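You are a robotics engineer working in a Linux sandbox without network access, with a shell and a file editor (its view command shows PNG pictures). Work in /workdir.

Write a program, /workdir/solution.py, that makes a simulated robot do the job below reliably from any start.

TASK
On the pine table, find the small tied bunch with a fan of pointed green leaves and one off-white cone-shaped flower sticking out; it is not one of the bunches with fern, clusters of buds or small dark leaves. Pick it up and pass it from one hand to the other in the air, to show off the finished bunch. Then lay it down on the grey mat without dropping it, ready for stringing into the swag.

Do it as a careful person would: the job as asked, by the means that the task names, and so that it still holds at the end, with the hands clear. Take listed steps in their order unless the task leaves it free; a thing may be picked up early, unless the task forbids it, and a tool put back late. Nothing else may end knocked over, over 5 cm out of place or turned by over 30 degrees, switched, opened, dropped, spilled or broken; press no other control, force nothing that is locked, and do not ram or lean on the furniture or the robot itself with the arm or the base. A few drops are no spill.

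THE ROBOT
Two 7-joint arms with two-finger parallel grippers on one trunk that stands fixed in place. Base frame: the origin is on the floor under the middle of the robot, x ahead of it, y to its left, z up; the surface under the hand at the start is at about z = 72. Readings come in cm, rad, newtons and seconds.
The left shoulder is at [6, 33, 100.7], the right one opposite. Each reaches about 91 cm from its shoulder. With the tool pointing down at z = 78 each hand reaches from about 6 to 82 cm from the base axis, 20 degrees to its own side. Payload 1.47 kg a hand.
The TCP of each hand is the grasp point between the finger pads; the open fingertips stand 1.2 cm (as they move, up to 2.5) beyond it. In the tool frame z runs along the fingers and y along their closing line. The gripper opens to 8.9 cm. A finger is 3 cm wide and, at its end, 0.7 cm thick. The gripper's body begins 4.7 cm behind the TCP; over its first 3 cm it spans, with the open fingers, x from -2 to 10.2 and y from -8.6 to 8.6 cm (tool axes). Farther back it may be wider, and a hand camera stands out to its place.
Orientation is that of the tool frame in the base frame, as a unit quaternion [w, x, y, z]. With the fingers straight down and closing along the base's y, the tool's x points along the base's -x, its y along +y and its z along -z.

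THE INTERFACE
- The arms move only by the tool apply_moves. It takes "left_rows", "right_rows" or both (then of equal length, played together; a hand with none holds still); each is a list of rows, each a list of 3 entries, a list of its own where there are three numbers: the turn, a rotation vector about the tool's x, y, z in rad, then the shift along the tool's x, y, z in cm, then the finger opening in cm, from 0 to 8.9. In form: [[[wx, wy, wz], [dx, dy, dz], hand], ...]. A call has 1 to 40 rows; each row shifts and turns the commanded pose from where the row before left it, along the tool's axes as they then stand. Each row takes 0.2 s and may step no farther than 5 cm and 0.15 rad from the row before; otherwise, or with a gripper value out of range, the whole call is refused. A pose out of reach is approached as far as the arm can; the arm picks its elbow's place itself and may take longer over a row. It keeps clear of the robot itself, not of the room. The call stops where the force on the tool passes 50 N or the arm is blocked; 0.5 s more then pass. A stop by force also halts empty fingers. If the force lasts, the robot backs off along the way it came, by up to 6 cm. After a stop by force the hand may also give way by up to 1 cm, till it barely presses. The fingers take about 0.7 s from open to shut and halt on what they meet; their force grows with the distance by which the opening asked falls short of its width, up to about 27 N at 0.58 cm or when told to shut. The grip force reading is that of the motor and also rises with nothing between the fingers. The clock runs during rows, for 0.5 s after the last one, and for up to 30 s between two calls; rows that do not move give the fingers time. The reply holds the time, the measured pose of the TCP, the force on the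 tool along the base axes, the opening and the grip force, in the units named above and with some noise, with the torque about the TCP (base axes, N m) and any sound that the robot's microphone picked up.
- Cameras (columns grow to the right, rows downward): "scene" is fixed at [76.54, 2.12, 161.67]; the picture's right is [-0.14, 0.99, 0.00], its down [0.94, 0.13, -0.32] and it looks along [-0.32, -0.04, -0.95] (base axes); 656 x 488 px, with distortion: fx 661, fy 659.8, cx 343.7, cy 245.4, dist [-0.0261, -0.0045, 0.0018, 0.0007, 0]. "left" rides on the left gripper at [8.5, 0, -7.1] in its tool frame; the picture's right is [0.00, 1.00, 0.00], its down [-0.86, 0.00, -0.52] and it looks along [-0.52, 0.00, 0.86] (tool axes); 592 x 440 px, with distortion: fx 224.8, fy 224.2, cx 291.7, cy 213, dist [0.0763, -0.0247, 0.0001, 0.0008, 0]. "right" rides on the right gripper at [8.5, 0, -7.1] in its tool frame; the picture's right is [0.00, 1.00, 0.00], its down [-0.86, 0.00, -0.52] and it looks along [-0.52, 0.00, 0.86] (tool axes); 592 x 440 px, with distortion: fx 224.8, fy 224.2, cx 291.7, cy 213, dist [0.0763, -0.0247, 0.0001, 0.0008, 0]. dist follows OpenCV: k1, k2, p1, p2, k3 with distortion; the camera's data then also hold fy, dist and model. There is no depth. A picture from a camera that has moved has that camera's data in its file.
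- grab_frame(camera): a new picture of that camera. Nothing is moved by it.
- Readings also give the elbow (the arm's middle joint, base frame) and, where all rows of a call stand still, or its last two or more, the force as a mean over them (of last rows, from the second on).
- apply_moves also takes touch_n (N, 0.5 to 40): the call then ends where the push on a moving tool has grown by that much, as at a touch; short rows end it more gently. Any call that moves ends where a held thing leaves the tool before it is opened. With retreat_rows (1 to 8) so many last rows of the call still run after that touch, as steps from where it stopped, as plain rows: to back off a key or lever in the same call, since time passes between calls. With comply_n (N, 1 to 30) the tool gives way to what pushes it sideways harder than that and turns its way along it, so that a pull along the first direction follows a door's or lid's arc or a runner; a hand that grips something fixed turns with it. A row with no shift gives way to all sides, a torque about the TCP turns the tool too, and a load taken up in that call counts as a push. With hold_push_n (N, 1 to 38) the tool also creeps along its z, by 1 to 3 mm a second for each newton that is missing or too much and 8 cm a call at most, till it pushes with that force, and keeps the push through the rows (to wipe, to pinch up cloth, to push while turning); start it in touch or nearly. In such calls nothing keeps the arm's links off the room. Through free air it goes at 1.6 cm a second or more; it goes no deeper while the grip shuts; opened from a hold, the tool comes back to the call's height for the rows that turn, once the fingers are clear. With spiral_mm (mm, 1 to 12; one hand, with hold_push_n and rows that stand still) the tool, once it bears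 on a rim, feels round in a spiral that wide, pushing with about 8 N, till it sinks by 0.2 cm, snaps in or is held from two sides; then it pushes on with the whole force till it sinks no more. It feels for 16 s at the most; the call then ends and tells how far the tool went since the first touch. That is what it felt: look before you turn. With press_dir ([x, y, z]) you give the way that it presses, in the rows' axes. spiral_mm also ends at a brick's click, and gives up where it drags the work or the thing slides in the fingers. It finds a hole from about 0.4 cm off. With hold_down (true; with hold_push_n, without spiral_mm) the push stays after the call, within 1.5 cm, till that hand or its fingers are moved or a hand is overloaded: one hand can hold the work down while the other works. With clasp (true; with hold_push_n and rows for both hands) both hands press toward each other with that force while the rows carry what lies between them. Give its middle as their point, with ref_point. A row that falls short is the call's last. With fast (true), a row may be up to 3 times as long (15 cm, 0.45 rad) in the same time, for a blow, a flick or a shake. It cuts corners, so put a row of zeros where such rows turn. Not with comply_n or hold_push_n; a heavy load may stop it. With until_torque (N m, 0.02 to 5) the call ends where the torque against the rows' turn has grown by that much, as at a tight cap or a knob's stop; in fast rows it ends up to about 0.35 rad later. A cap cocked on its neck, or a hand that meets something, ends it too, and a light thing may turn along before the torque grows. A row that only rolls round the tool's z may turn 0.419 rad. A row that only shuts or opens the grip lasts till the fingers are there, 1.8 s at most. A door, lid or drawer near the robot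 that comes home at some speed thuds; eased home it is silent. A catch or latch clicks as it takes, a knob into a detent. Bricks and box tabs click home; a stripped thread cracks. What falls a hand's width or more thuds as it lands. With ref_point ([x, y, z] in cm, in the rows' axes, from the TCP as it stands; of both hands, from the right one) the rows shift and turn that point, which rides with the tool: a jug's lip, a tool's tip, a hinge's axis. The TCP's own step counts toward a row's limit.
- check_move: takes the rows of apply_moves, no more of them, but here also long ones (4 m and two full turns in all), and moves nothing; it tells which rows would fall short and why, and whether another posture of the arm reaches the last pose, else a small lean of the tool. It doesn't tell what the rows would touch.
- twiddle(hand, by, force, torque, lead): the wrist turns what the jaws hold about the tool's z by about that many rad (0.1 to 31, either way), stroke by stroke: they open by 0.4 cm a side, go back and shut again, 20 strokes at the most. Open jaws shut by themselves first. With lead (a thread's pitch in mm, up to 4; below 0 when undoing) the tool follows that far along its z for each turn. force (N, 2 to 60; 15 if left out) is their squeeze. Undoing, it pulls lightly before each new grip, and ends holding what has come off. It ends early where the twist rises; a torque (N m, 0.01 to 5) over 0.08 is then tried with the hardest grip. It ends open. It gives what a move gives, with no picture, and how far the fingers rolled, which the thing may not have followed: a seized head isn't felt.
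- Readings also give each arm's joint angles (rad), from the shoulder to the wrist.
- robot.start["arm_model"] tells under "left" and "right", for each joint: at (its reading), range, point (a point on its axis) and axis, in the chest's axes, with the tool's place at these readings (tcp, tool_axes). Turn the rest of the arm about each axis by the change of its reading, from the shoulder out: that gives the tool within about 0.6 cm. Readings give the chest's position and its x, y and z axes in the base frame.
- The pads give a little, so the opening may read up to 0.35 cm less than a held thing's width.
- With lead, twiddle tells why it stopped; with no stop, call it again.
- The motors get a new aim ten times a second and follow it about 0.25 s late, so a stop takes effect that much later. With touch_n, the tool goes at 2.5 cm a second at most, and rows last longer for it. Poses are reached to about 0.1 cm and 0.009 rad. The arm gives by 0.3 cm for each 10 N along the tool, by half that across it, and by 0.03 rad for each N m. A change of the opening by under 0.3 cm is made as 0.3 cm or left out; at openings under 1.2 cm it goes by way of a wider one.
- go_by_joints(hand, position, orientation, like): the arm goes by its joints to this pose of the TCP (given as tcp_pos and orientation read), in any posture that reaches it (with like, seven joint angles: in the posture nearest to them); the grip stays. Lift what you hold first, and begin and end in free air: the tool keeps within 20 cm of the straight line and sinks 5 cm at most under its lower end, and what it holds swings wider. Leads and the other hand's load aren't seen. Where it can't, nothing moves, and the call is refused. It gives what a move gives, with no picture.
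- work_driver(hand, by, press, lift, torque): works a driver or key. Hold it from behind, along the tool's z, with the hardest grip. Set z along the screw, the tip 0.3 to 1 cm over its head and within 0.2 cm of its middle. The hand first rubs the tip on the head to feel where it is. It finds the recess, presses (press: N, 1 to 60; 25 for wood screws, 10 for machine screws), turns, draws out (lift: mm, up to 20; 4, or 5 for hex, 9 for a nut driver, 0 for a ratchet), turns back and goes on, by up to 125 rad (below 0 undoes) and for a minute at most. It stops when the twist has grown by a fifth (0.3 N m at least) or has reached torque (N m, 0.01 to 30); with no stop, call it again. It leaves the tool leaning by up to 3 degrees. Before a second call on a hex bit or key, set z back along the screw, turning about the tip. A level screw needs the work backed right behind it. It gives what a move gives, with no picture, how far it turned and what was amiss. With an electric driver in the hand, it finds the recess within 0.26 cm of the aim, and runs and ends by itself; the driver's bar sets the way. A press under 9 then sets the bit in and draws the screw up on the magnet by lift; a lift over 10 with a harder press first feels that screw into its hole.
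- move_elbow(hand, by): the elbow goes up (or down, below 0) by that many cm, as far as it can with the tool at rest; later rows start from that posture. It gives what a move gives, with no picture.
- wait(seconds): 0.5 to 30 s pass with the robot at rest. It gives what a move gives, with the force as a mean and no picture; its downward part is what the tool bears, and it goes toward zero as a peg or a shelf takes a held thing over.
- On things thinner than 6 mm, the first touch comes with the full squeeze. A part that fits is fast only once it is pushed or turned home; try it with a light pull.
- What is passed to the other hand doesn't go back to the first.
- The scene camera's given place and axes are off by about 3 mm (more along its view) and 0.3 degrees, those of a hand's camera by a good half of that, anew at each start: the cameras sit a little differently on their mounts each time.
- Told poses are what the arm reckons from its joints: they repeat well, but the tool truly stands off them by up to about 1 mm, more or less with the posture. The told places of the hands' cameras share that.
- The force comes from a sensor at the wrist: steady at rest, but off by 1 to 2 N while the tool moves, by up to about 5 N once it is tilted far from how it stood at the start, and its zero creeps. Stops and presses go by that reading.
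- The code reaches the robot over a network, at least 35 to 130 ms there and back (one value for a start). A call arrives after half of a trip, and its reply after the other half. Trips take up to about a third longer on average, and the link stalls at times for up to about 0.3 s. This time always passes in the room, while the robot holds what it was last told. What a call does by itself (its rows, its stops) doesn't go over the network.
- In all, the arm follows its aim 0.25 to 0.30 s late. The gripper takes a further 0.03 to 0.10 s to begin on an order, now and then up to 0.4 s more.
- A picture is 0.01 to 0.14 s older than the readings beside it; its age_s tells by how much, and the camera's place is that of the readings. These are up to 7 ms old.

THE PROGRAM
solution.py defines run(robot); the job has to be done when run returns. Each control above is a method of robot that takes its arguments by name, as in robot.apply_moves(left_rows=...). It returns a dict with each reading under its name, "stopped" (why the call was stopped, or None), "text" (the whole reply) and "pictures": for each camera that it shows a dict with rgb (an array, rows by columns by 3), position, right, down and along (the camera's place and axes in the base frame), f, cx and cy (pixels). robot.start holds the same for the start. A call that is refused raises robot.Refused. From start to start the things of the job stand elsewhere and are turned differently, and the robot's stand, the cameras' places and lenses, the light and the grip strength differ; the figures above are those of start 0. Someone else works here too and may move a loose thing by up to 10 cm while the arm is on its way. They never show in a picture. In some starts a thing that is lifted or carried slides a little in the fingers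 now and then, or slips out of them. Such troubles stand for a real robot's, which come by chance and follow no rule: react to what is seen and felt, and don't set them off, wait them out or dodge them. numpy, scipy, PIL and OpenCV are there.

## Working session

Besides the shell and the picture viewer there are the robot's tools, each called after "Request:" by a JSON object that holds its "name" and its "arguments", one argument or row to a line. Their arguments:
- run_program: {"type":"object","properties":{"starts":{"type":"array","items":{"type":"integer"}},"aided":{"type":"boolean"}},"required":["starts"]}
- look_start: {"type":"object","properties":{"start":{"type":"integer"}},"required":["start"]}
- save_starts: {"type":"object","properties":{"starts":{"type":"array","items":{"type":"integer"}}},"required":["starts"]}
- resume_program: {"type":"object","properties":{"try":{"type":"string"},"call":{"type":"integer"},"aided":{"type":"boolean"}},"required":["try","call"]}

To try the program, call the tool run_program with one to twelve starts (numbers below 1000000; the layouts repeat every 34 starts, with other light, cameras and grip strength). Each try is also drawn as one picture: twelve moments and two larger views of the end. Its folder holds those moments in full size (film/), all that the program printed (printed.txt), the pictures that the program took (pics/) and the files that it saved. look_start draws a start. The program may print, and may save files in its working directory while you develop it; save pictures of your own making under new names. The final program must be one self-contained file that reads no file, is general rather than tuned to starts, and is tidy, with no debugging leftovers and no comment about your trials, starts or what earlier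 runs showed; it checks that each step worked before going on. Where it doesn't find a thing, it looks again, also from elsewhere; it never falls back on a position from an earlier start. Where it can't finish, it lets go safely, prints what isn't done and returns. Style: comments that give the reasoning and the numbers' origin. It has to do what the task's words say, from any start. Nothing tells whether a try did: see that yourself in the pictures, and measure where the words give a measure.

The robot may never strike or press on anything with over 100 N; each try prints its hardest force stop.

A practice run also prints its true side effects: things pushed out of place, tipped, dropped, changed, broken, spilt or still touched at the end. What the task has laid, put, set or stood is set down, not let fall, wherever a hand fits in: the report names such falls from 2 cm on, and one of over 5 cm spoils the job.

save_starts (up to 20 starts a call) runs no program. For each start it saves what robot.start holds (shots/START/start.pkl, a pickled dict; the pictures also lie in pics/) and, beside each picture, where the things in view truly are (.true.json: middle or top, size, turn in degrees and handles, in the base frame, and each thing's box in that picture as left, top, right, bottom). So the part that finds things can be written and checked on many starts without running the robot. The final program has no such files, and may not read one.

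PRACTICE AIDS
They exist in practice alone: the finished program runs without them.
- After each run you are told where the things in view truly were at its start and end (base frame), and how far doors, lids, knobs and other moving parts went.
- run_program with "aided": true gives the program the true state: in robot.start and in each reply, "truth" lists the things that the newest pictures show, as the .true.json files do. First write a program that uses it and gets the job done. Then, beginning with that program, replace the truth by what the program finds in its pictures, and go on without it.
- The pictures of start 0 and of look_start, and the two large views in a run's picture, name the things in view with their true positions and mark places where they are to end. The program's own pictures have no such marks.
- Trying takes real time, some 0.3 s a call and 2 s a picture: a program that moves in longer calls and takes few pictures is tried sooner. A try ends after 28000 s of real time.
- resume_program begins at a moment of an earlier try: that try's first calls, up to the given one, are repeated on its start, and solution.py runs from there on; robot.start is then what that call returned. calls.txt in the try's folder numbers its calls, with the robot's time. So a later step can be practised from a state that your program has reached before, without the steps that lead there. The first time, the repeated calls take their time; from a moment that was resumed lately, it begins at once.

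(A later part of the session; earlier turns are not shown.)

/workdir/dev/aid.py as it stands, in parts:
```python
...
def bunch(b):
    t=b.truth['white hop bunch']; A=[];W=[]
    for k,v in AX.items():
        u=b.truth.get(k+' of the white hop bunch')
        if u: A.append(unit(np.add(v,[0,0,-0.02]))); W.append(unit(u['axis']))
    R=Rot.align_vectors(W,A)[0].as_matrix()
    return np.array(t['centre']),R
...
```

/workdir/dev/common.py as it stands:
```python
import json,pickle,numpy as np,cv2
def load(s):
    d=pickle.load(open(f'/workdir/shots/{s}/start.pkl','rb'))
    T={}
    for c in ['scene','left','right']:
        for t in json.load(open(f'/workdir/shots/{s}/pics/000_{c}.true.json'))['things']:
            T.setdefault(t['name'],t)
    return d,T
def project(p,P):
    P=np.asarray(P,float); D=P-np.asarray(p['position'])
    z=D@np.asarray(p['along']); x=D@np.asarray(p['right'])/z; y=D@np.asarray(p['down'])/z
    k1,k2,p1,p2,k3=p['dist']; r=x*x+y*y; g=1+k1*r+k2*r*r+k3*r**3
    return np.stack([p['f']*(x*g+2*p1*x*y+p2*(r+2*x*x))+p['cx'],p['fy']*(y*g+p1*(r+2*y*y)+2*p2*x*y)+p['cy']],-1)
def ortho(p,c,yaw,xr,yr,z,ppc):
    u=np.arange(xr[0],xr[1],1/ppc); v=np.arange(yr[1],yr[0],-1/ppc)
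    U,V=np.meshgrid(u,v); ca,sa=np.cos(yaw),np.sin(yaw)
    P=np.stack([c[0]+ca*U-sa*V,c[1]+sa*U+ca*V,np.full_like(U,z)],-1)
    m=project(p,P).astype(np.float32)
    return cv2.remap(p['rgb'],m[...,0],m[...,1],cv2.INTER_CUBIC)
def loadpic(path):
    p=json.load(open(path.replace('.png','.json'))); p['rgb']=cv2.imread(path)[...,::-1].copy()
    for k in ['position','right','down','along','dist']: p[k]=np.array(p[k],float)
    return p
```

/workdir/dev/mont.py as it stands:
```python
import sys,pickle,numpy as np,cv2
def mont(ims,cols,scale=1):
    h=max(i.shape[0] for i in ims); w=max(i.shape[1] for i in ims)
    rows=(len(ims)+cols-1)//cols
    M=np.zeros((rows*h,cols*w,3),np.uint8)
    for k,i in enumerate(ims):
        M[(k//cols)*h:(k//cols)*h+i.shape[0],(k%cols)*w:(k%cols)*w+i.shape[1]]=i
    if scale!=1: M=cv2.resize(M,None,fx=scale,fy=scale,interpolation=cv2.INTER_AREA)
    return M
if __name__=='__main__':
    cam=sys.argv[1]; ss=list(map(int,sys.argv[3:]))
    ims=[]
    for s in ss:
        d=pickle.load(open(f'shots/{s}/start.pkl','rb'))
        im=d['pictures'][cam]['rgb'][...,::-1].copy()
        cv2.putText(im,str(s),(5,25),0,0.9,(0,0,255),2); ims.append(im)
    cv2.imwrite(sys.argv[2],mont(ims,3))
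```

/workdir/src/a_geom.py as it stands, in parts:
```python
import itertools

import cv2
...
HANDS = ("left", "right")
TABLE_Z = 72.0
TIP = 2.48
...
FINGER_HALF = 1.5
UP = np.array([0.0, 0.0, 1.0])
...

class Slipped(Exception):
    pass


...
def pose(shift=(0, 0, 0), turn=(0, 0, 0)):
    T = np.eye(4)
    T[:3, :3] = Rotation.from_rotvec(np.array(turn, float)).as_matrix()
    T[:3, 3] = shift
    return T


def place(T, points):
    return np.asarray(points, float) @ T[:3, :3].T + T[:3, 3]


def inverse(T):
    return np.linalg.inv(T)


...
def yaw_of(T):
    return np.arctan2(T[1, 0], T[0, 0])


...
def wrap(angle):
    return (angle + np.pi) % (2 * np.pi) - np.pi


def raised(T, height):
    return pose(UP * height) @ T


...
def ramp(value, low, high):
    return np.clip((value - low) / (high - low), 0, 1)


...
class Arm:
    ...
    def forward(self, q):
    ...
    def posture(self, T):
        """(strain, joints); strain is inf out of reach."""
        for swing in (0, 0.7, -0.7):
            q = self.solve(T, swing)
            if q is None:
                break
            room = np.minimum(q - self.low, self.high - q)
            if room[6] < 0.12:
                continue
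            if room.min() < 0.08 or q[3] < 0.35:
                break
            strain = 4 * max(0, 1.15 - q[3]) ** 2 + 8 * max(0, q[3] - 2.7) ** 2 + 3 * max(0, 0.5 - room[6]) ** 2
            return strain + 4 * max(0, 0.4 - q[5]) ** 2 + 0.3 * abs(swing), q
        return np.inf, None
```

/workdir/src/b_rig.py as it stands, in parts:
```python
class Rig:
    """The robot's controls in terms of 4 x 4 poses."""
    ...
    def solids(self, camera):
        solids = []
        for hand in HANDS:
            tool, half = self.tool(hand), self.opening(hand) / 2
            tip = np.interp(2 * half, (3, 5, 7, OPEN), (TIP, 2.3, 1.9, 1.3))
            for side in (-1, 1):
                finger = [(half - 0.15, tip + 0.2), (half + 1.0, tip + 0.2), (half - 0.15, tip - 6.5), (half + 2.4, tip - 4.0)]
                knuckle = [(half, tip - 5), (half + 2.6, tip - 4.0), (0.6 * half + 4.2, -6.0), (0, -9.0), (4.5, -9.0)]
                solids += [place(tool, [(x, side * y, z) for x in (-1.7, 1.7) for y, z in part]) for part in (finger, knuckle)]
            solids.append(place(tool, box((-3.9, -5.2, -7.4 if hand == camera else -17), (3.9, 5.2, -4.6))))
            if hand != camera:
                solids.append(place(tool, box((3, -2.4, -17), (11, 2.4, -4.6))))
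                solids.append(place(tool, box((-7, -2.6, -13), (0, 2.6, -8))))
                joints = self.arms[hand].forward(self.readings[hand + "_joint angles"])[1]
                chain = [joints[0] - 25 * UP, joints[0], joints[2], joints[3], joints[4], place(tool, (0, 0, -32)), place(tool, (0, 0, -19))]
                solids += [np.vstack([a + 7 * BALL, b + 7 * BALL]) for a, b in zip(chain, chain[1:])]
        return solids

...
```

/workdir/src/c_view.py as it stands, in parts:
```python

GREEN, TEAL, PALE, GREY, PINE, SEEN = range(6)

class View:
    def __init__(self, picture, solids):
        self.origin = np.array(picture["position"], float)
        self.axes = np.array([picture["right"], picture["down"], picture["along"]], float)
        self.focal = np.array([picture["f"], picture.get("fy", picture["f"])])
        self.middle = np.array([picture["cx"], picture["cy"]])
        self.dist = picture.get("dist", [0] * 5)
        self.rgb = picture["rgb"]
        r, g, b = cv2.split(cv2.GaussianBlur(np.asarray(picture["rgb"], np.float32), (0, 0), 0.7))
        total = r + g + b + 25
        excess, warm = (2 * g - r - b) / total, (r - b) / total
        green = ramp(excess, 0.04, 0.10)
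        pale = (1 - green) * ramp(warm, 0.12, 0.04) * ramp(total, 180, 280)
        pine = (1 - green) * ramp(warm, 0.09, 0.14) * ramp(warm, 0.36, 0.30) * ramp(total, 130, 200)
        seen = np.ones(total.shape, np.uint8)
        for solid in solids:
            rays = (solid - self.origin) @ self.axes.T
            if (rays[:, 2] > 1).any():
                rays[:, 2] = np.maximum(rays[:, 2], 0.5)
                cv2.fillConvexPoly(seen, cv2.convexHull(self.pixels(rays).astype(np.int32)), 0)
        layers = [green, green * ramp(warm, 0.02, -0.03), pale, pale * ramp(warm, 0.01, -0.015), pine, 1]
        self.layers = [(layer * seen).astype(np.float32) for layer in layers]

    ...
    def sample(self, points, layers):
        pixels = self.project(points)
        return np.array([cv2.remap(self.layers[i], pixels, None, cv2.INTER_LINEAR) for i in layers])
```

```bash
cd /workdir; python - <<'E'
s=open('src/c_view.py').read()
s=s.replace("GREEN, TEAL, PALE, GREY, PINE, SEEN = range(6)","GREEN, TEAL, PALE, PINE, SEEN = range(5)")
s=s.replace("pale, pale * ramp(warm, 0.01, -0.015), pine, 1]","pale, pine, 1]")
s=s.replace("ramp(warm, 0.09, 0.14) * ramp(warm, 0.36, 0.30) * ramp(total, 130, 200)","ramp(warm, 0.11, 0.15) * ramp(warm, 0.36, 0.30) * ramp(total, 130, 200)")
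open('src/c_view.py','w').write(s)
s=open('src/b_rig.py').read()
s=s.replace("box((-3.9, -5.2, -7.4 if hand == camera else -17), (3.9, 5.2, -4.6))","box((-3.9, -5.2, -7.4 if hand == camera else -17), (3.0, 5.2, -4.6))")
open('src/b_rig.py','w').write(s)
E
cat > src/d_model.py <<'E'


OUTLINE = np.array([
    (1.0, 0.0, 0.0), (4.0, 0.3, 0.3), (9.6, 0.3, 0.3), (7.0, -1.2, 0.5), (10.2, -1.5, 0.8), (11.7, -1.1, 0.8), (11.7, -3.5, 0.8), (10.2, -3.0, 0.8),
    (7.5, -2.9, 0.5), (8.6, -4.1, 0.5), (6.5, -4.0, 0.5), (8.1, -5.6, 0.5), (7.3, -7.5, 0.5), (6.2, -9.2, 0.5), (5.7, -10.5, 0.5), (3.3, -11.4, 0.5),
    (1.6, -9.0, 0.5), (0.6, -8.3, 0.5), (-0.4, -4.8, 0.5), (0.2, -3.0, 0.3), (1.2, -1.9, 0.2)])
RIM = np.array([(-1.5, 1.3, 0), (9.6, 0.3, 0), (15.2, -1.8, 0), (15.2, -2.8, 0), (5.7, -10.6, 0), (3.3, -11.4, 0), (0.6, -8.3, 0), (-0.5, -4.8, 0)])
MIDDLE = np.array([5.5, -3.3, 0.0])
FAN = np.array([3.8, -6.3, 0.5])
CONE = np.array([12.4, -2.3, 0.85])
LYING_Z = TABLE_Z + 0.5
MAT_HALF = np.array([10.0, 11.0])
MAT_Z = TABLE_Z + 0.7
E
cat > src/e_chart.py <<'E'


CELL = 0.5


def grid(x0, x1, y0, y1, cell, z=0.0):
    x, y = np.meshgrid(np.arange(x0, x1 + cell / 2, cell), np.arange(y0, y1 + cell / 2, cell))
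    return np.stack([x, y, np.full_like(x, z)], -1)


def depth_in(polygon, points):
    polygon = np.ascontiguousarray(polygon[:, :2], np.float32)
    depths = [cv2.pointPolygonTest(polygon, (float(p[0]), float(p[1])), True) for p in np.reshape(points, (-1, 3))]
    return np.reshape(depths, np.shape(points)[:-1])


def shared(mask):
    return mask / np.sum(mask)


class Chart:
    def __init__(self, views, z):
        self.points = grid(0, 110, -90, 75, CELL, z)
        total = 0
        for view in views:
            rays = self.points - view.origin
            detail = view.focal[0] * np.abs(rays[..., 2]) / (rays ** 2).sum(-1)
            total = total + view.sample(self.points, range(5)) * np.minimum(1, detail / 5) ** 2
        self.layers = (total / np.maximum(total[SEEN], 0.1)).astype(np.float32)

    def match(self, stamp, angles, allowed=True):
        best, size = (-np.inf, None), stamp[SEEN].shape
        for angle in angles:
            turn = cv2.getRotationMatrix2D((size[0] // 2, size[1] // 2), -np.degrees(angle), 1)
            score = sum(cv2.filter2D(self.layers[i], -1, cv2.warpAffine(np.float32(weights), turn, size), borderType=cv2.BORDER_CONSTANT)
                        for i, weights in stamp.items())
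            score = np.where(allowed, score, -1)
            at = np.unravel_index(score.argmax(), score.shape)
            if score[at] > best[0]:
                best = score[at], pose(self.points[at], angle * UP)
        return best


def find_mat(views):
    outside = (np.abs(grid(-18, 18, -18, 18, CELL)[..., :2]) - MAT_HALF).max(-1)
    inner = shared((outside < -0.3) * np.where(outside > -2.5, 3.0, 1.0))
    ring = shared((outside > 0.3) & (outside < 2.5))
    stamp = {PALE: inner - ring, PINE: ring - inner, GREEN: 0.5 * (inner + ring), SEEN: -0.25 * (inner + ring)}
    score, mat = Chart(views, MAT_Z).match(stamp, np.radians(np.arange(0, 180, 5)))
    return mat, score / 1.5


class Table:
    def __init__(self, views, mat):
        chart = Chart(views, TABLE_Z)
        self.points = chart.points
        pine = cv2.morphologyEx(np.uint8(chart.layers[PINE] > 0.7), cv2.MORPH_OPEN, np.ones((5, 5)))
        by_mat = np.linalg.norm(self.points - mat[:3, 3], axis=-1) < 14
        labels = cv2.connectedComponents(pine | by_mat.astype(np.uint8))[1]
        top = np.zeros_like(pine)
        cv2.fillConvexPoly(top, cv2.convexHull(cv2.findNonZero(np.uint8(labels == labels[by_mat][0]) & pine)), 1)
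        self.inside = CELL * (cv2.distanceTransform(top, cv2.DIST_L2, 5) - cv2.distanceTransform(1 - top, cv2.DIST_L2, 5))
        self.bare = (chart.layers[PINE] > 0.5) & (top > 0)

    def at(self, layer, points):
        cells = np.round((np.asarray(points)[..., :2] - self.points[0, 0, :2]) / CELL).astype(int)
        cells = np.clip(cells, 0, np.array(layer.shape[::-1]) - 1)
        return layer[cells[..., 1], cells[..., 0]]


def search_bunch(views, table):
    points = grid(-13, 13, -13, 13, CELL) + MIDDLE
    depth = depth_in(OUTLINE, points)
    to_cone = np.linalg.norm(points - CONE - (0.9, 0, 0), axis=-1)
    leaves, cone = shared(depth > 0.2), shared(to_cone < 1.4)
    fan = shared((depth > 0.2) & (np.linalg.norm(points - FAN, axis=-1) < 4))
    ring = shared((depth < -0.5) & (depth > -2.5) & (to_cone > 2))
    stamp = {GREEN: 0.4 * leaves - 0.7 * ring, TEAL: 0.2 * fan, PALE: 0.2 * cone, PINE: 0.2 * ring - 0.1 * cone, SEEN: 0 * ring}
    chart, found = Chart(views, LYING_Z + 0.6), []
    for flip in (0, 1):
        score, spot = chart.match({i: w[::-1] if flip else w for i, w in stamp.items()}, np.radians(np.arange(0, 360, 10)), table.inside > -8)
        found.append((score, raised(spot, -0.6) @ pose(turn=(flip * np.pi, 0, 0)) @ pose(-MIDDLE)))
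    return found
E
cat > dev/v2.py <<'E'
import sys,time; sys.path.insert(0,'dev')
for f in ['a_geom','b_rig','c_view','d_model','e_chart']: exec(open(f'src/{f}.py').read())
from common import load
from mont import mont
np.set_printoptions(precision=2,suppress=True,linewidth=200)
class R: pass
ims=[]
for s in map(int,sys.argv[1:]):
    d,T=load(s); r=R(); r.start=d; rig=Rig(r); t0=time.time()
    vs=[View(d['pictures'][c],rig.solids(c)) for c in ['scene','left','right']]
    M,sc=find_mat(vs); t1=time.time(); tb=Table(vs,M); f=search_bunch(vs,tb); t2=time.time()
    m=T['silicone glue mat']; b=T['white hop bunch']
    print(s,'mat %.2f'%sc,M[:2,3]-m['centre'][:2],round(np.degrees(yaw_of(M))-m['yaw']),'bunch %.2f %.2f'%(f[0][0],f[1][0]),f[0][1][:2,3]-b['centre'][:2],round(np.degrees(wrap(yaw_of(f[0][1])-np.radians(b['yaw'])))),'t %.1f %.1f'%(t1-t0,t2-t1))
    L=Chart(vs,73).layers; cl=np.zeros(L.shape[1:]+(3,))
    for k,col in [(GREEN,(0,255,0)),(TEAL,(255,0,0)),(PALE,(200,200,200)),(PINE,(0,90,170))]: cl+=L[k][...,None]*col
    cl[np.abs(tb.inside)<0.6]=(0,0,255); ims.append(np.clip(cl,0,255).astype(np.uint8))
cv2.imwrite('view/v.png',mont(ims,7,1.2))
E
python dev/v2.py $(seq 0 19)
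```

```text
0 mat 0.88 [ 0.5 -0.1] 0 bunch 0.84 0.73 [1.04 0.42] 3 t 0.6 1.2
1 mat 0.90 [-0.1 -0.1] 0 bunch 0.83 0.70 [-0.51 -0.61] -3 t 0.6 1.2
2 mat 0.89 [0.5 0.4] 0 bunch 0.84 0.74 [0.69 0.51] 4 t 0.6 1.4
3 mat 0.92 [0.  0.3] 0 bunch 0.83 0.69 [0.56 0.29] -2 t 0.6 1.2
4 mat 0.90 [0.  0.4] 0 bunch 0.77 0.65 [-0.3  1.1] 3 t 0.6 1.2
5 mat 0.90 [0.5 0. ] 0 bunch 0.74 0.59 [1.09 0.91] -7 t 0.6 1.3
6 mat 0.90 [0.4 0.5] 0 bunch 0.83 0.67 [1.3 0.4] -7 t 0.6 1.2
7 mat 0.93 [-0.1  0. ] 0 bunch 0.83 0.72 [-1.22 -0.9 ] -5 t 0.6 1.2
8 mat 0.91 [ 0.  -0.2] 0 bunch 0.85 0.74 [-0.36 -0.19] 0 t 0.6 1.2
9 mat 0.91 [ 0.  -0.1] 0 bunch 0.86 0.71 [-0.3   0.62] -4 t 0.6 1.3
10 mat 0.87 [-0.1 -0.1] 0 bunch 0.85 0.74 [-0.83 -0.11] -2 t 0.6 1.2
11 mat 0.94 [0.5 0. ] 0 bunch 0.88 0.77 [0.19 0.71] -2 t 0.6 1.2
12 mat 0.92 [ 0.  -0.2] 0 bunch 0.89 0.74 [0.1 0.2] -3 t 0.6 1.2
13 mat 0.89 [0.  0.3] 0 bunch 0.82 0.72 [ 0.84 -0.08] 0 t 0.6 1.2
14 mat 0.89 [-0.5 -0.6] 0 bunch 0.86 0.73 [-1.31 -0.91] -6 t 0.6 1.2
15 mat 0.89 [ 0.  -0.1] 0 bunch 0.86 0.74 [-0.91  0.19] -6 t 0.6 1.2
16 mat 0.91 [0. 0.] 0 bunch 0.91 0.75 [ 0.9 -0.2] -5 t 0.6 1.2
17 mat 0.91 [-0.6  0. ] 0 bunch 0.79 0.67 [-0.19  0.41] -1 t 0.6 1.2
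18 mat 0.87 [ 0.4 -0.1] 0 bunch 0.87 0.72 [ 0.41 -0.63] -3 t 0.6 1.2
19 mat 0.91 [-0.1  0. ] 0 bunch 0.81 0.74 [ 0.56 -0.51] -6 t 0.6 1.2
```

View /workdir/view/v.png

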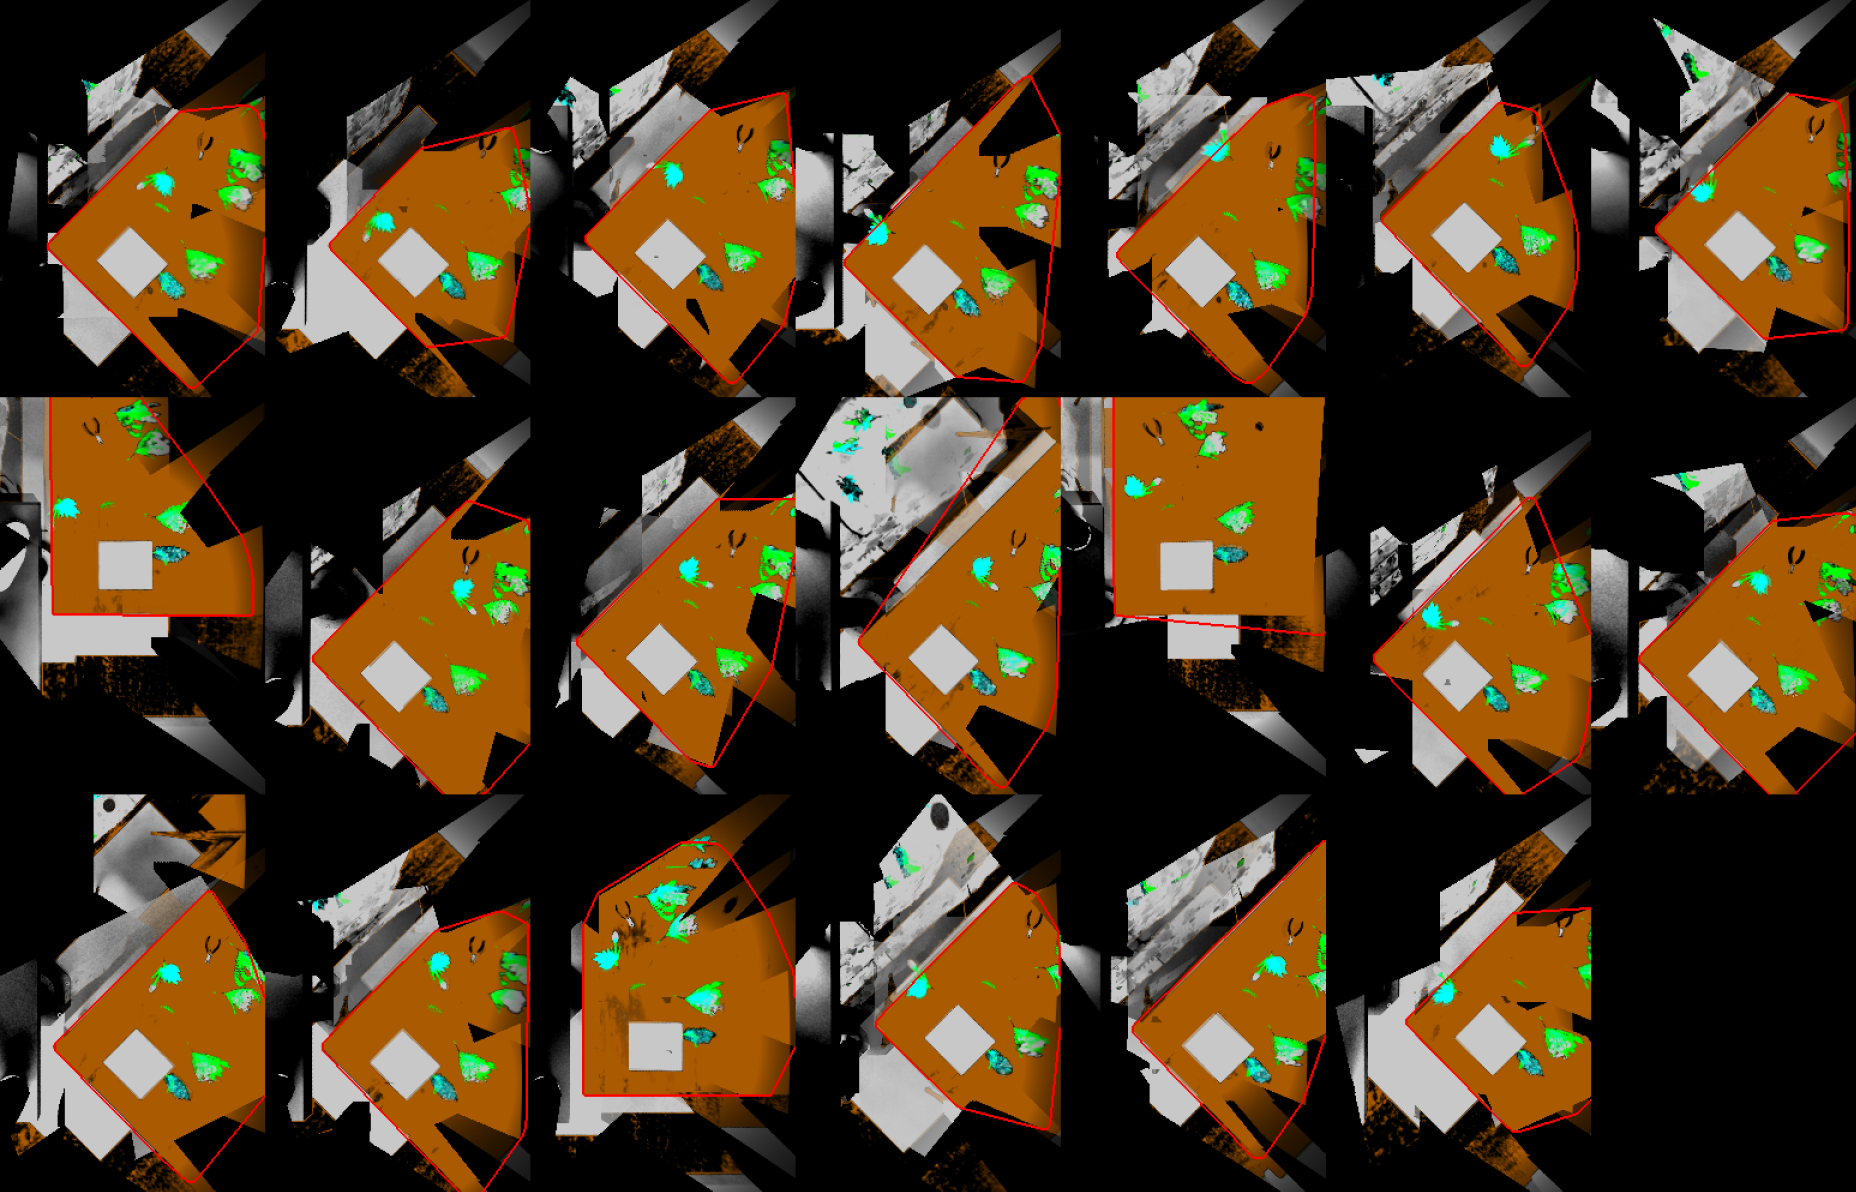

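```bash
cd /workdir; cat > src/g_plan.py <<'E'


Hold = collections.namedtuple("Hold", "site heading opening widths")
BY_FLOWER = Hold(CONE, np.radians(-3), 5.0, (1.9, 3.2))
BY_TIE = Hold(np.array([-0.6, -0.15, 0.0]), np.radians(148), 4.2, (0.4, 2.7))
BY_END = Hold(np.array([-1.05, 0.9, 0.0]), np.radians(145), 2.8, (0.35, 1.0))
GIVER_LEAN = 10
RECEIVER_LEAN = 13
TIE_DEPTH = 1.5
PASS_Z = LYING_Z + 11
Pick = collections.namedtuple("Pick", "hand hold lean roll")


def other(hand):
    return HANDS[1 - HANDS.index(hand)]


def side_of(hand):
    return 1 if hand == "left" else -1


def cheapest(options, strain):
    best, least = None, np.inf
    for cost, option in sorted(options, key=lambda pair: pair[0]):
        if cost >= least:
            break
        total = cost + strain(option)
        if total < least:
            best, least = option, total
    return best


def lying(bunch, middle, yaw):
    T = pose(turn=yaw * UP) @ pose(turn=(0 if bunch[2, 2] > 0 else np.pi, 0, 0))
    T[:3, 3] = middle - T[:3, :3] @ MIDDLE
    return T


def grasp(bunch, hold, lean, depth, roll=0):
    lean, roll = np.radians([lean, roll])
    out = bunch[:3, :3] @ (np.cos(hold.heading), np.sin(hold.heading), 0)
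    down = -bunch[:3, 2] * np.sign(bunch[2, 2])
    site = np.eye(4)
    site[:3] = np.transpose([out, np.cross(down, out), down, place(bunch, hold.site)])
    slope, way = np.tan(max(abs(lean), 0.01)), 1 if lean >= 0 else -1
    covered = min(depth * (slope + 1 / slope), 2 * FINGER_HALF / np.cos(lean))
    corner = (way * (covered / 2 - depth * slope), 0, depth)
    return site @ pose(turn=(roll, 0, 0)) @ pose(corner, (0, -lean, 0)) @ pose((-way * FINGER_HALF, 0, -TIP))


def table_grasp(bunch, pick, floor=TABLE_Z):
    gap = 0.3 + 2.5 * np.sin(np.radians(abs(pick.roll))) if pick.hold is BY_FLOWER else 0.1
    depth = place(bunch, pick.hold.site)[2] - floor - gap
    return grasp(bunch, pick.hold, pick.lean, np.clip(depth, 0.3, 1.6), pick.roll)


def fit_to_pass(pick):
    return pick.hold is BY_FLOWER and pick.lean >= 0


def pick_strain(arms, bunch, pick):
    tool = table_grasp(bunch, pick)
    strain = arms[pick.hand].posture(tool)[0]
    return strain if np.isinf(strain) else max(strain, arms[pick.hand].posture(raised(tool, 12))[0])


def choose_pick(arms, bunch, hands, middle_y):
    options = []
    for hand in hands:
        across = 0.3 * ramp(-side_of(hand) * (bunch[1, 3] - middle_y), -15, 15) + 2 * ramp(-side_of(hand) * place(bunch, CONE)[1], 15, 35)
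        for lean, roll in itertools.product((GIVER_LEAN, 18, 3, -10, -20, -30, -42), (0, 10, -10)):
            cost = abs(lean - GIVER_LEAN) / 40 + abs(roll) / 25 + (lean < 0)
            options.append((cost + across, Pick(hand, BY_FLOWER, lean, roll)))
        options.append((6 + across, Pick(hand, BY_END, 14, 0)))
    return cheapest(options, lambda pick: pick_strain(arms, bunch, pick))


def choose_rest(arms, bunch, pick, table, mat):
    middle, held = place(bunch, MIDDLE), inverse(table_grasp(bunch, pick)) @ bunch
    footprint = grid(-3, 18, -13, 3, 1)
    footprint = footprint[(depth_in(RIM, footprint) > -1.5) | (np.linalg.norm(footprint - CONE, axis=-1) < 4.5)]
    options = []
    for shift, turn in itertools.product(grid(-27, 27, -27, 27, 3).reshape(-1, 3), np.radians(np.arange(-120, 121, 20))):
        rest = lying(bunch, middle + shift, yaw_of(bunch) + turn)
        under = place(rest, footprint)
        vacated = depth_in(place(bunch, RIM), under) > -1.5 if np.linalg.norm(shift) < 18 else False
        if table.at(table.inside, under).min() > 1 and depth_in(place(mat, MAT_RIM), rest[:3, 3]) < -3:
            taken = np.mean(~(table.at(table.bare, under) | vacated))
            options.append((np.linalg.norm(shift) / 25 + abs(turn) / 4 + 30 * taken, rest))
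    regrip = Pick(pick.hand, BY_FLOWER, GIVER_LEAN, 0)
    return cheapest(options, lambda rest: 2 * pick_strain(arms, rest, regrip) + 0.3 * arms[pick.hand].posture(raised(rest @ inverse(held), 3))[0])


def choose_meeting(arms, giver, held, start, table, mat):
    options = []
    for spot, turn in itertools.product(grid(36, 68, -20, 20, 4, PASS_Z).reshape(-1, 3), np.radians([0, 15, -15, 30, -30])):
        way = np.linalg.norm(spot - place(start, MIDDLE)) + np.linalg.norm(spot - mat[:3, 3])
        cost = 3 * ramp(table.at(table.inside, spot), 20, 0) ** 2 + way / 100 + abs(turn) + abs(spot[1]) / 60
        toward = np.pi / 2 * side_of(giver) - np.arctan2(*(CONE - BY_TIE.site)[1::-1]) * np.sign(start[2, 2])
        options.append((cost, lying(start, spot, toward + turn)))

    def strain(bunch):
        take = grasp(bunch, BY_TIE, RECEIVER_LEAN, TIE_DEPTH)
        return arms[giver].posture(bunch @ inverse(held))[0] + sum(arms[other(giver)].posture(raised(take, up))[0] for up in (0, 11))

    return cheapest(options, strain)


def choose_berth(arm, held, now, mat):
    options = []
    for yaw in np.radians(np.arange(0, 360, 10)):
        level = lying(now, (0, 0, 0), yaw)
        rim = place(level, RIM)[:, :2]
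        shifts = grid(-5, 5, -5, 5, 0.25).reshape(-1, 3)
        room = (MAT_HALF - np.abs(rim + shifts[:, None, :2])).min(-1)
        merit = np.minimum(room.min(1), 2.0) + 0.3 * room[:, 0]
        berth = mat @ pose(shifts[merit.argmax()]) @ level
        options.append((3.5 - merit.max() + abs(wrap(yaw_of(berth) - yaw_of(now))) / 2, berth))
    return cheapest(options, lambda berth: max(arm.posture(raised(berth @ inverse(held), up))[0] for up in (0, 10)))


def clearance(point, shoulder, places):
    gaps = []
    for end in places:
        along = end[:2] - shoulder[:2]
        t = np.clip((point[:2] - shoulder[:2]) @ along / (along @ along), 0, 1)
        gaps.append(np.linalg.norm(point[:2] - shoulder[:2] - t * along))
    return min(gaps)


def choose_lookout(arms, hand, places, target):
    options = []
    for bearing, radius in itertools.product(np.radians(np.arange(0, 130, 15)), (34, 44)):
        spot = arms[hand].shoulder + (radius * np.cos(bearing), side_of(hand) * radius * np.sin(bearing), 3)
        away = np.arctan2(*(spot - target)[1::-1])
        crowding = 6 * ramp(clearance(spot, arms[other(hand)].shoulder, places), 42, 22) ** 2
        for turn in (0, 0.5, -0.5, 1.0, -1.0):
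            options.append((crowding + bearing / 2 + abs(turn) / 2, pose(spot, (away + turn) * UP) @ pose(turn=(np.pi, 0, 0))))
    return cheapest(options, lambda tool: arms[hand].posture(tool)[0])
E
cat >> src/d_model.py <<'E'
MAT_RIM = np.array([(-1, -1, 0), (1, -1, 0), (1, 1, 0), (-1, 1, 0)]) * (*MAT_HALF, 0)
E
python - <<'E'
s=open('/workdir/src/a_geom.py').read()
s=s.replace('import itertools\n','import collections\nimport itertools\n').replace('class Slipped','class Retry')
s=s.replace('''        for swing in (0, 0.7, -0.7):
''','''        if np.linalg.norm(place(T, (0, 0, -15)) - self.shoulder) > 78:
            return np.inf, None
        for swing in (0, 0.7, -0.7):
''')
open('/workdir/src/a_geom.py','w').write(s)
E
cat > dev/t3.py <<'E'
import sys,time; sys.path.insert(0,'dev')
for f in ['a_geom','b_rig','c_view','d_model','e_chart','g_plan']: exec(open(f'src/{f}.py').read())
from common import load
np.set_printoptions(precision=1,suppress=True,linewidth=200)
class R: pass
def sh(B): return '%s %4d'%(place(B,MIDDLE)[:2],np.degrees(yaw_of(B))) if B is not None else None
for s in map(int,sys.argv[1:]):
    d,T=load(s); r=R(); r.start=d; rig=Rig(r)
    vs=[View(d['pictures'][c],rig.solids(c)) for c in ['scene','left','right']]
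    M,sc=find_mat(vs); tb=Table(vs,M); b=T['white hop bunch']; B=pose(b['centre'],np.radians(b['yaw'])*UP); A=rig.arms
    t0=time.time(); p=choose_pick(A,B,HANDS,M[1,3]); out=[s,sh(B),p.hand,p.hold is BY_FLOWER,p.lean,p.roll,round(pick_strain(A,B,p),2)]
    if not fit_to_pass(p):
        B=choose_rest(A,B,p,tb,M); p=choose_pick(A,B,[p.hand],0); out+=['rest',sh(B),p.lean,p.roll,'%.1fs'%(time.time()-t0)]
    held=inverse(table_grasp(B,p))@B
    H=choose_meeting(A,p.hand,held,B,tb,M); take=grasp(H,BY_TIE,RECEIVER_LEAN,TIE_DEPTH)
    L=choose_berth(A[other(p.hand)],inverse(take)@H,H,M)
    out+=['meet',sh(H),round(float(tb.at(tb.inside,place(H,MIDDLE))),1),'lay',sh(L),'tie',place(inverse(M),L[:3,3])[:2],'rim %.1f'%depth_in(place(M,MAT_RIM),place(L,RIM)).min(),'%.1fs'%(time.time()-t0)]
    out+=[choose_lookout(A,other(p.hand),[B[:3,3],place(B,CONE),H[:3,3]],M[:3,3])[:3,3],choose_lookout(A,p.hand,[M[:3,3],H[:3,3]],M[:3,3])[:3,3]]
    print(*out)
E
python dev/t3.py $(seq 0 19); python - <<'E'
exec(open('/workdir/src/a_geom.py').read())
import sys; sys.path.insert(0,'/workdir/dev')
from common import load
d,T=load(0); a=Arm(d,'right'); rng=np.random.default_rng(0)
print(max(np.linalg.norm(a.forward([0,0.5,0,q4,0,q6,0])[1][6]-a.shoulder) for q4 in np.linspace(0.35,1,5) for q6 in np.linspace(-1,3,30)))
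E
```

```text
0 [ 65.2 -14.7]  157 right True 10 0 0.0 meet [60.  0.]  -80 20.7 lay [52.5 17.2]  -85 tie [ 2.6 -3.1] rim 2.1 0.1s [ 38.9  41.8 103.7] [ 40.  -33.  103.7]
1 [46.7  3.1]  123 right True 10 0 0.0 meet [60.  4.]  -80 19.5 lay [59.  17.2]  -85 tie [ 2.6 -3.1] rim 2.1 0.1s [ 35.5  50.  103.7] [ 40.  -33.  103.7]
2 [ 57.5 -19.6] -174 right True 10 0 0.31 meet [60.  0.]  -80 21.0 lay [56.  14.2]  -85 tie [ 2.6 -3.1] rim 2.1 0.1s [ 38.9  41.8 103.7] [ 40.  -33.  103.7]
3 [34.   4.5] -128 left True 10 0 0.0 meet [56.  8.]   99 18.9 lay [57.3 27.9]   94 tie [-3.1  3.1] rim 2.0 0.1s [ 48.5 -44.4 103.7] [ 37.1  64.1 103.7]
4 [ 67.  -29.9]  -92 right True 10 0 0.0 meet [64.  0.]  -80 18.6 lay [55.5 21.2]  -85 tie [ 2.6 -3.1] rim 2.1 0.1s [ 38.8  41.8 103.7] [ 40.  -33.  103.7]
5 [ 75.1 -28. ]  -23 right True -20 0 0.02 rest [ 72.1 -28. ] -103 10 0 0.7s meet [60.  0.]  -80 25.6 lay [56.   6.7]  -85 tie [ 2.6 -3.1] rim 2.1 0.8s [ 38.8  41.8 103.7] [ 40.  -33.  103.7]
6 [ 47.9 -12.3]  -83 right True 10 0 0.0 meet [60.  0.]  -80 20.7 lay [59.5 10.7]  -85 tie [ 2.6 -3.1] rim 2.1 0.1s [ 38.8  41.8 103.7] [ 40.  -33.  103.7]
7 [ 25.2 -42.5]  115 left True 10 0 0.25 meet [ 44. -20.]   99 20.5 lay [ 54. -18.]  140 tie [-4.1 -4.1] rim 2.0 0.1s [ -5.4 -75.5 103.7] [ 40.   33.  103.7]
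8 [82.4 -7.3]   50 right True -42 -10 1.22 rest [ 70.4 -13.3]  109 10 0 1.2s meet [64.  0.]  -80 19.3 lay [52.  24.2]  -85 tie [ 2.6 -3.1] rim 2.1 1.2s [ 38.8  41.8 103.7] [ 40.  -33.  103.7]
9 [ 67.4 -15.7]   24 right True -10 0 0.0 rest [ 58.4 -15.7]   23 10 0 0.7s meet [60.  0.]  -80 21.4 lay [52.  17.2]  -85 tie [ 2.6 -3.1] rim 2.1 0.8s [ 38.8  41.8 103.7] [ 40.  -33.  103.7]
10 [ 78.3 -16.2]   42 right True -30 0 0.08 rest [ 72.3 -22.2]  101 10 0 0.9s meet [60.  0.]  -80 22.0 lay [59.  17.2]  -85 tie [ 2.6 -3.1] rim 2.1 1.0s [ 38.8  41.8 103.7] [ 40.  -33.  103.7]
11 [ 33.  -52.6]  -28 right True 10 0 0.0 meet [ 48. -16.]  -80 19.3 lay [ 53. -22.]  -40 tie [4.1 1.6] rim 2.1 0.1s [ 40.   33.  103.7] [ 30.1 -57.  103.7]
12 [46.1  3.1]    3 right True 10 0 0.0 meet [60.  4.]  -80 19.6 lay [52.  24.2]  -85 tie [ 2.6 -3.1] rim 2.1 0.1s [ 35.4  50.  103.7] [ 40.  -33.  103.7]
13 [ 67.2 -13.9]  160 right True 10 0 0.0 meet [64.  0.]  -80 19.3 lay [52.  24.7]  -85 tie [ 2.6 -3.1] rim 2.1 0.1s [ 38.8  41.8 103.7] [ 40.  -33.  103.7]
14 [ 68.6 -14.6]  126 right True 10 0 0.0 meet [64.  0.]  -80 19.6 lay [55.  20.2]  -85 tie [ 2.6 -3.1] rim 2.1 0.1s [ 38.9  41.8 103.7] [ 40.  -33.  103.7]
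15 [ 72.1 -17.1]   66 right True 3 -10 0.21 meet [60.  4.]  -80 19.3 lay [55.5 20.7]  -85 tie [ 2.6 -3.1] rim 2.1 0.1s [ 38.8  41.8 103.7] [ 40.  -33.  103.7]
16 [ 33.6 -23.6]  -85 right True 10 0 0.19 meet [44.  0.]  -80 22.5 lay [49.  15.5] -130 tie [ 2.6 -3.1] rim 2.1 0.1s [ 35.4  50.  103.7] [ 40.  -33.  103.7]
17 [ 51.7 -12.5] -119 right True 10 0 0.04 meet [64.  0.]  -80 19.3 lay [65.5 10.2]  -85 tie [ 2.6 -3.1] rim 2.1 0.1s [ 38.8  41.8 103.7] [ 40.  -33.  103.7]
18 [ 85.8 -18.4]  133 right True 18 -10 0.2 meet [64.  0.]  -80 19.3 lay [63.  13.7]  -85 tie [ 2.6 -3.1] rim 2.1 0.1s [ 38.8  41.8 103.7] [ 40.  -33.  103.7]
19 [ 49.7 -10.1] -124 right True 10 0 0.1 meet [64.  0.]  -80 19.3 lay [66.  10.2]  -85 tie [ 2.6 -3.1] rim 2.1 0.1s [ 38.8  41.8 103.7] [ 40.  -33.  103.7]
77.17838838903724
```

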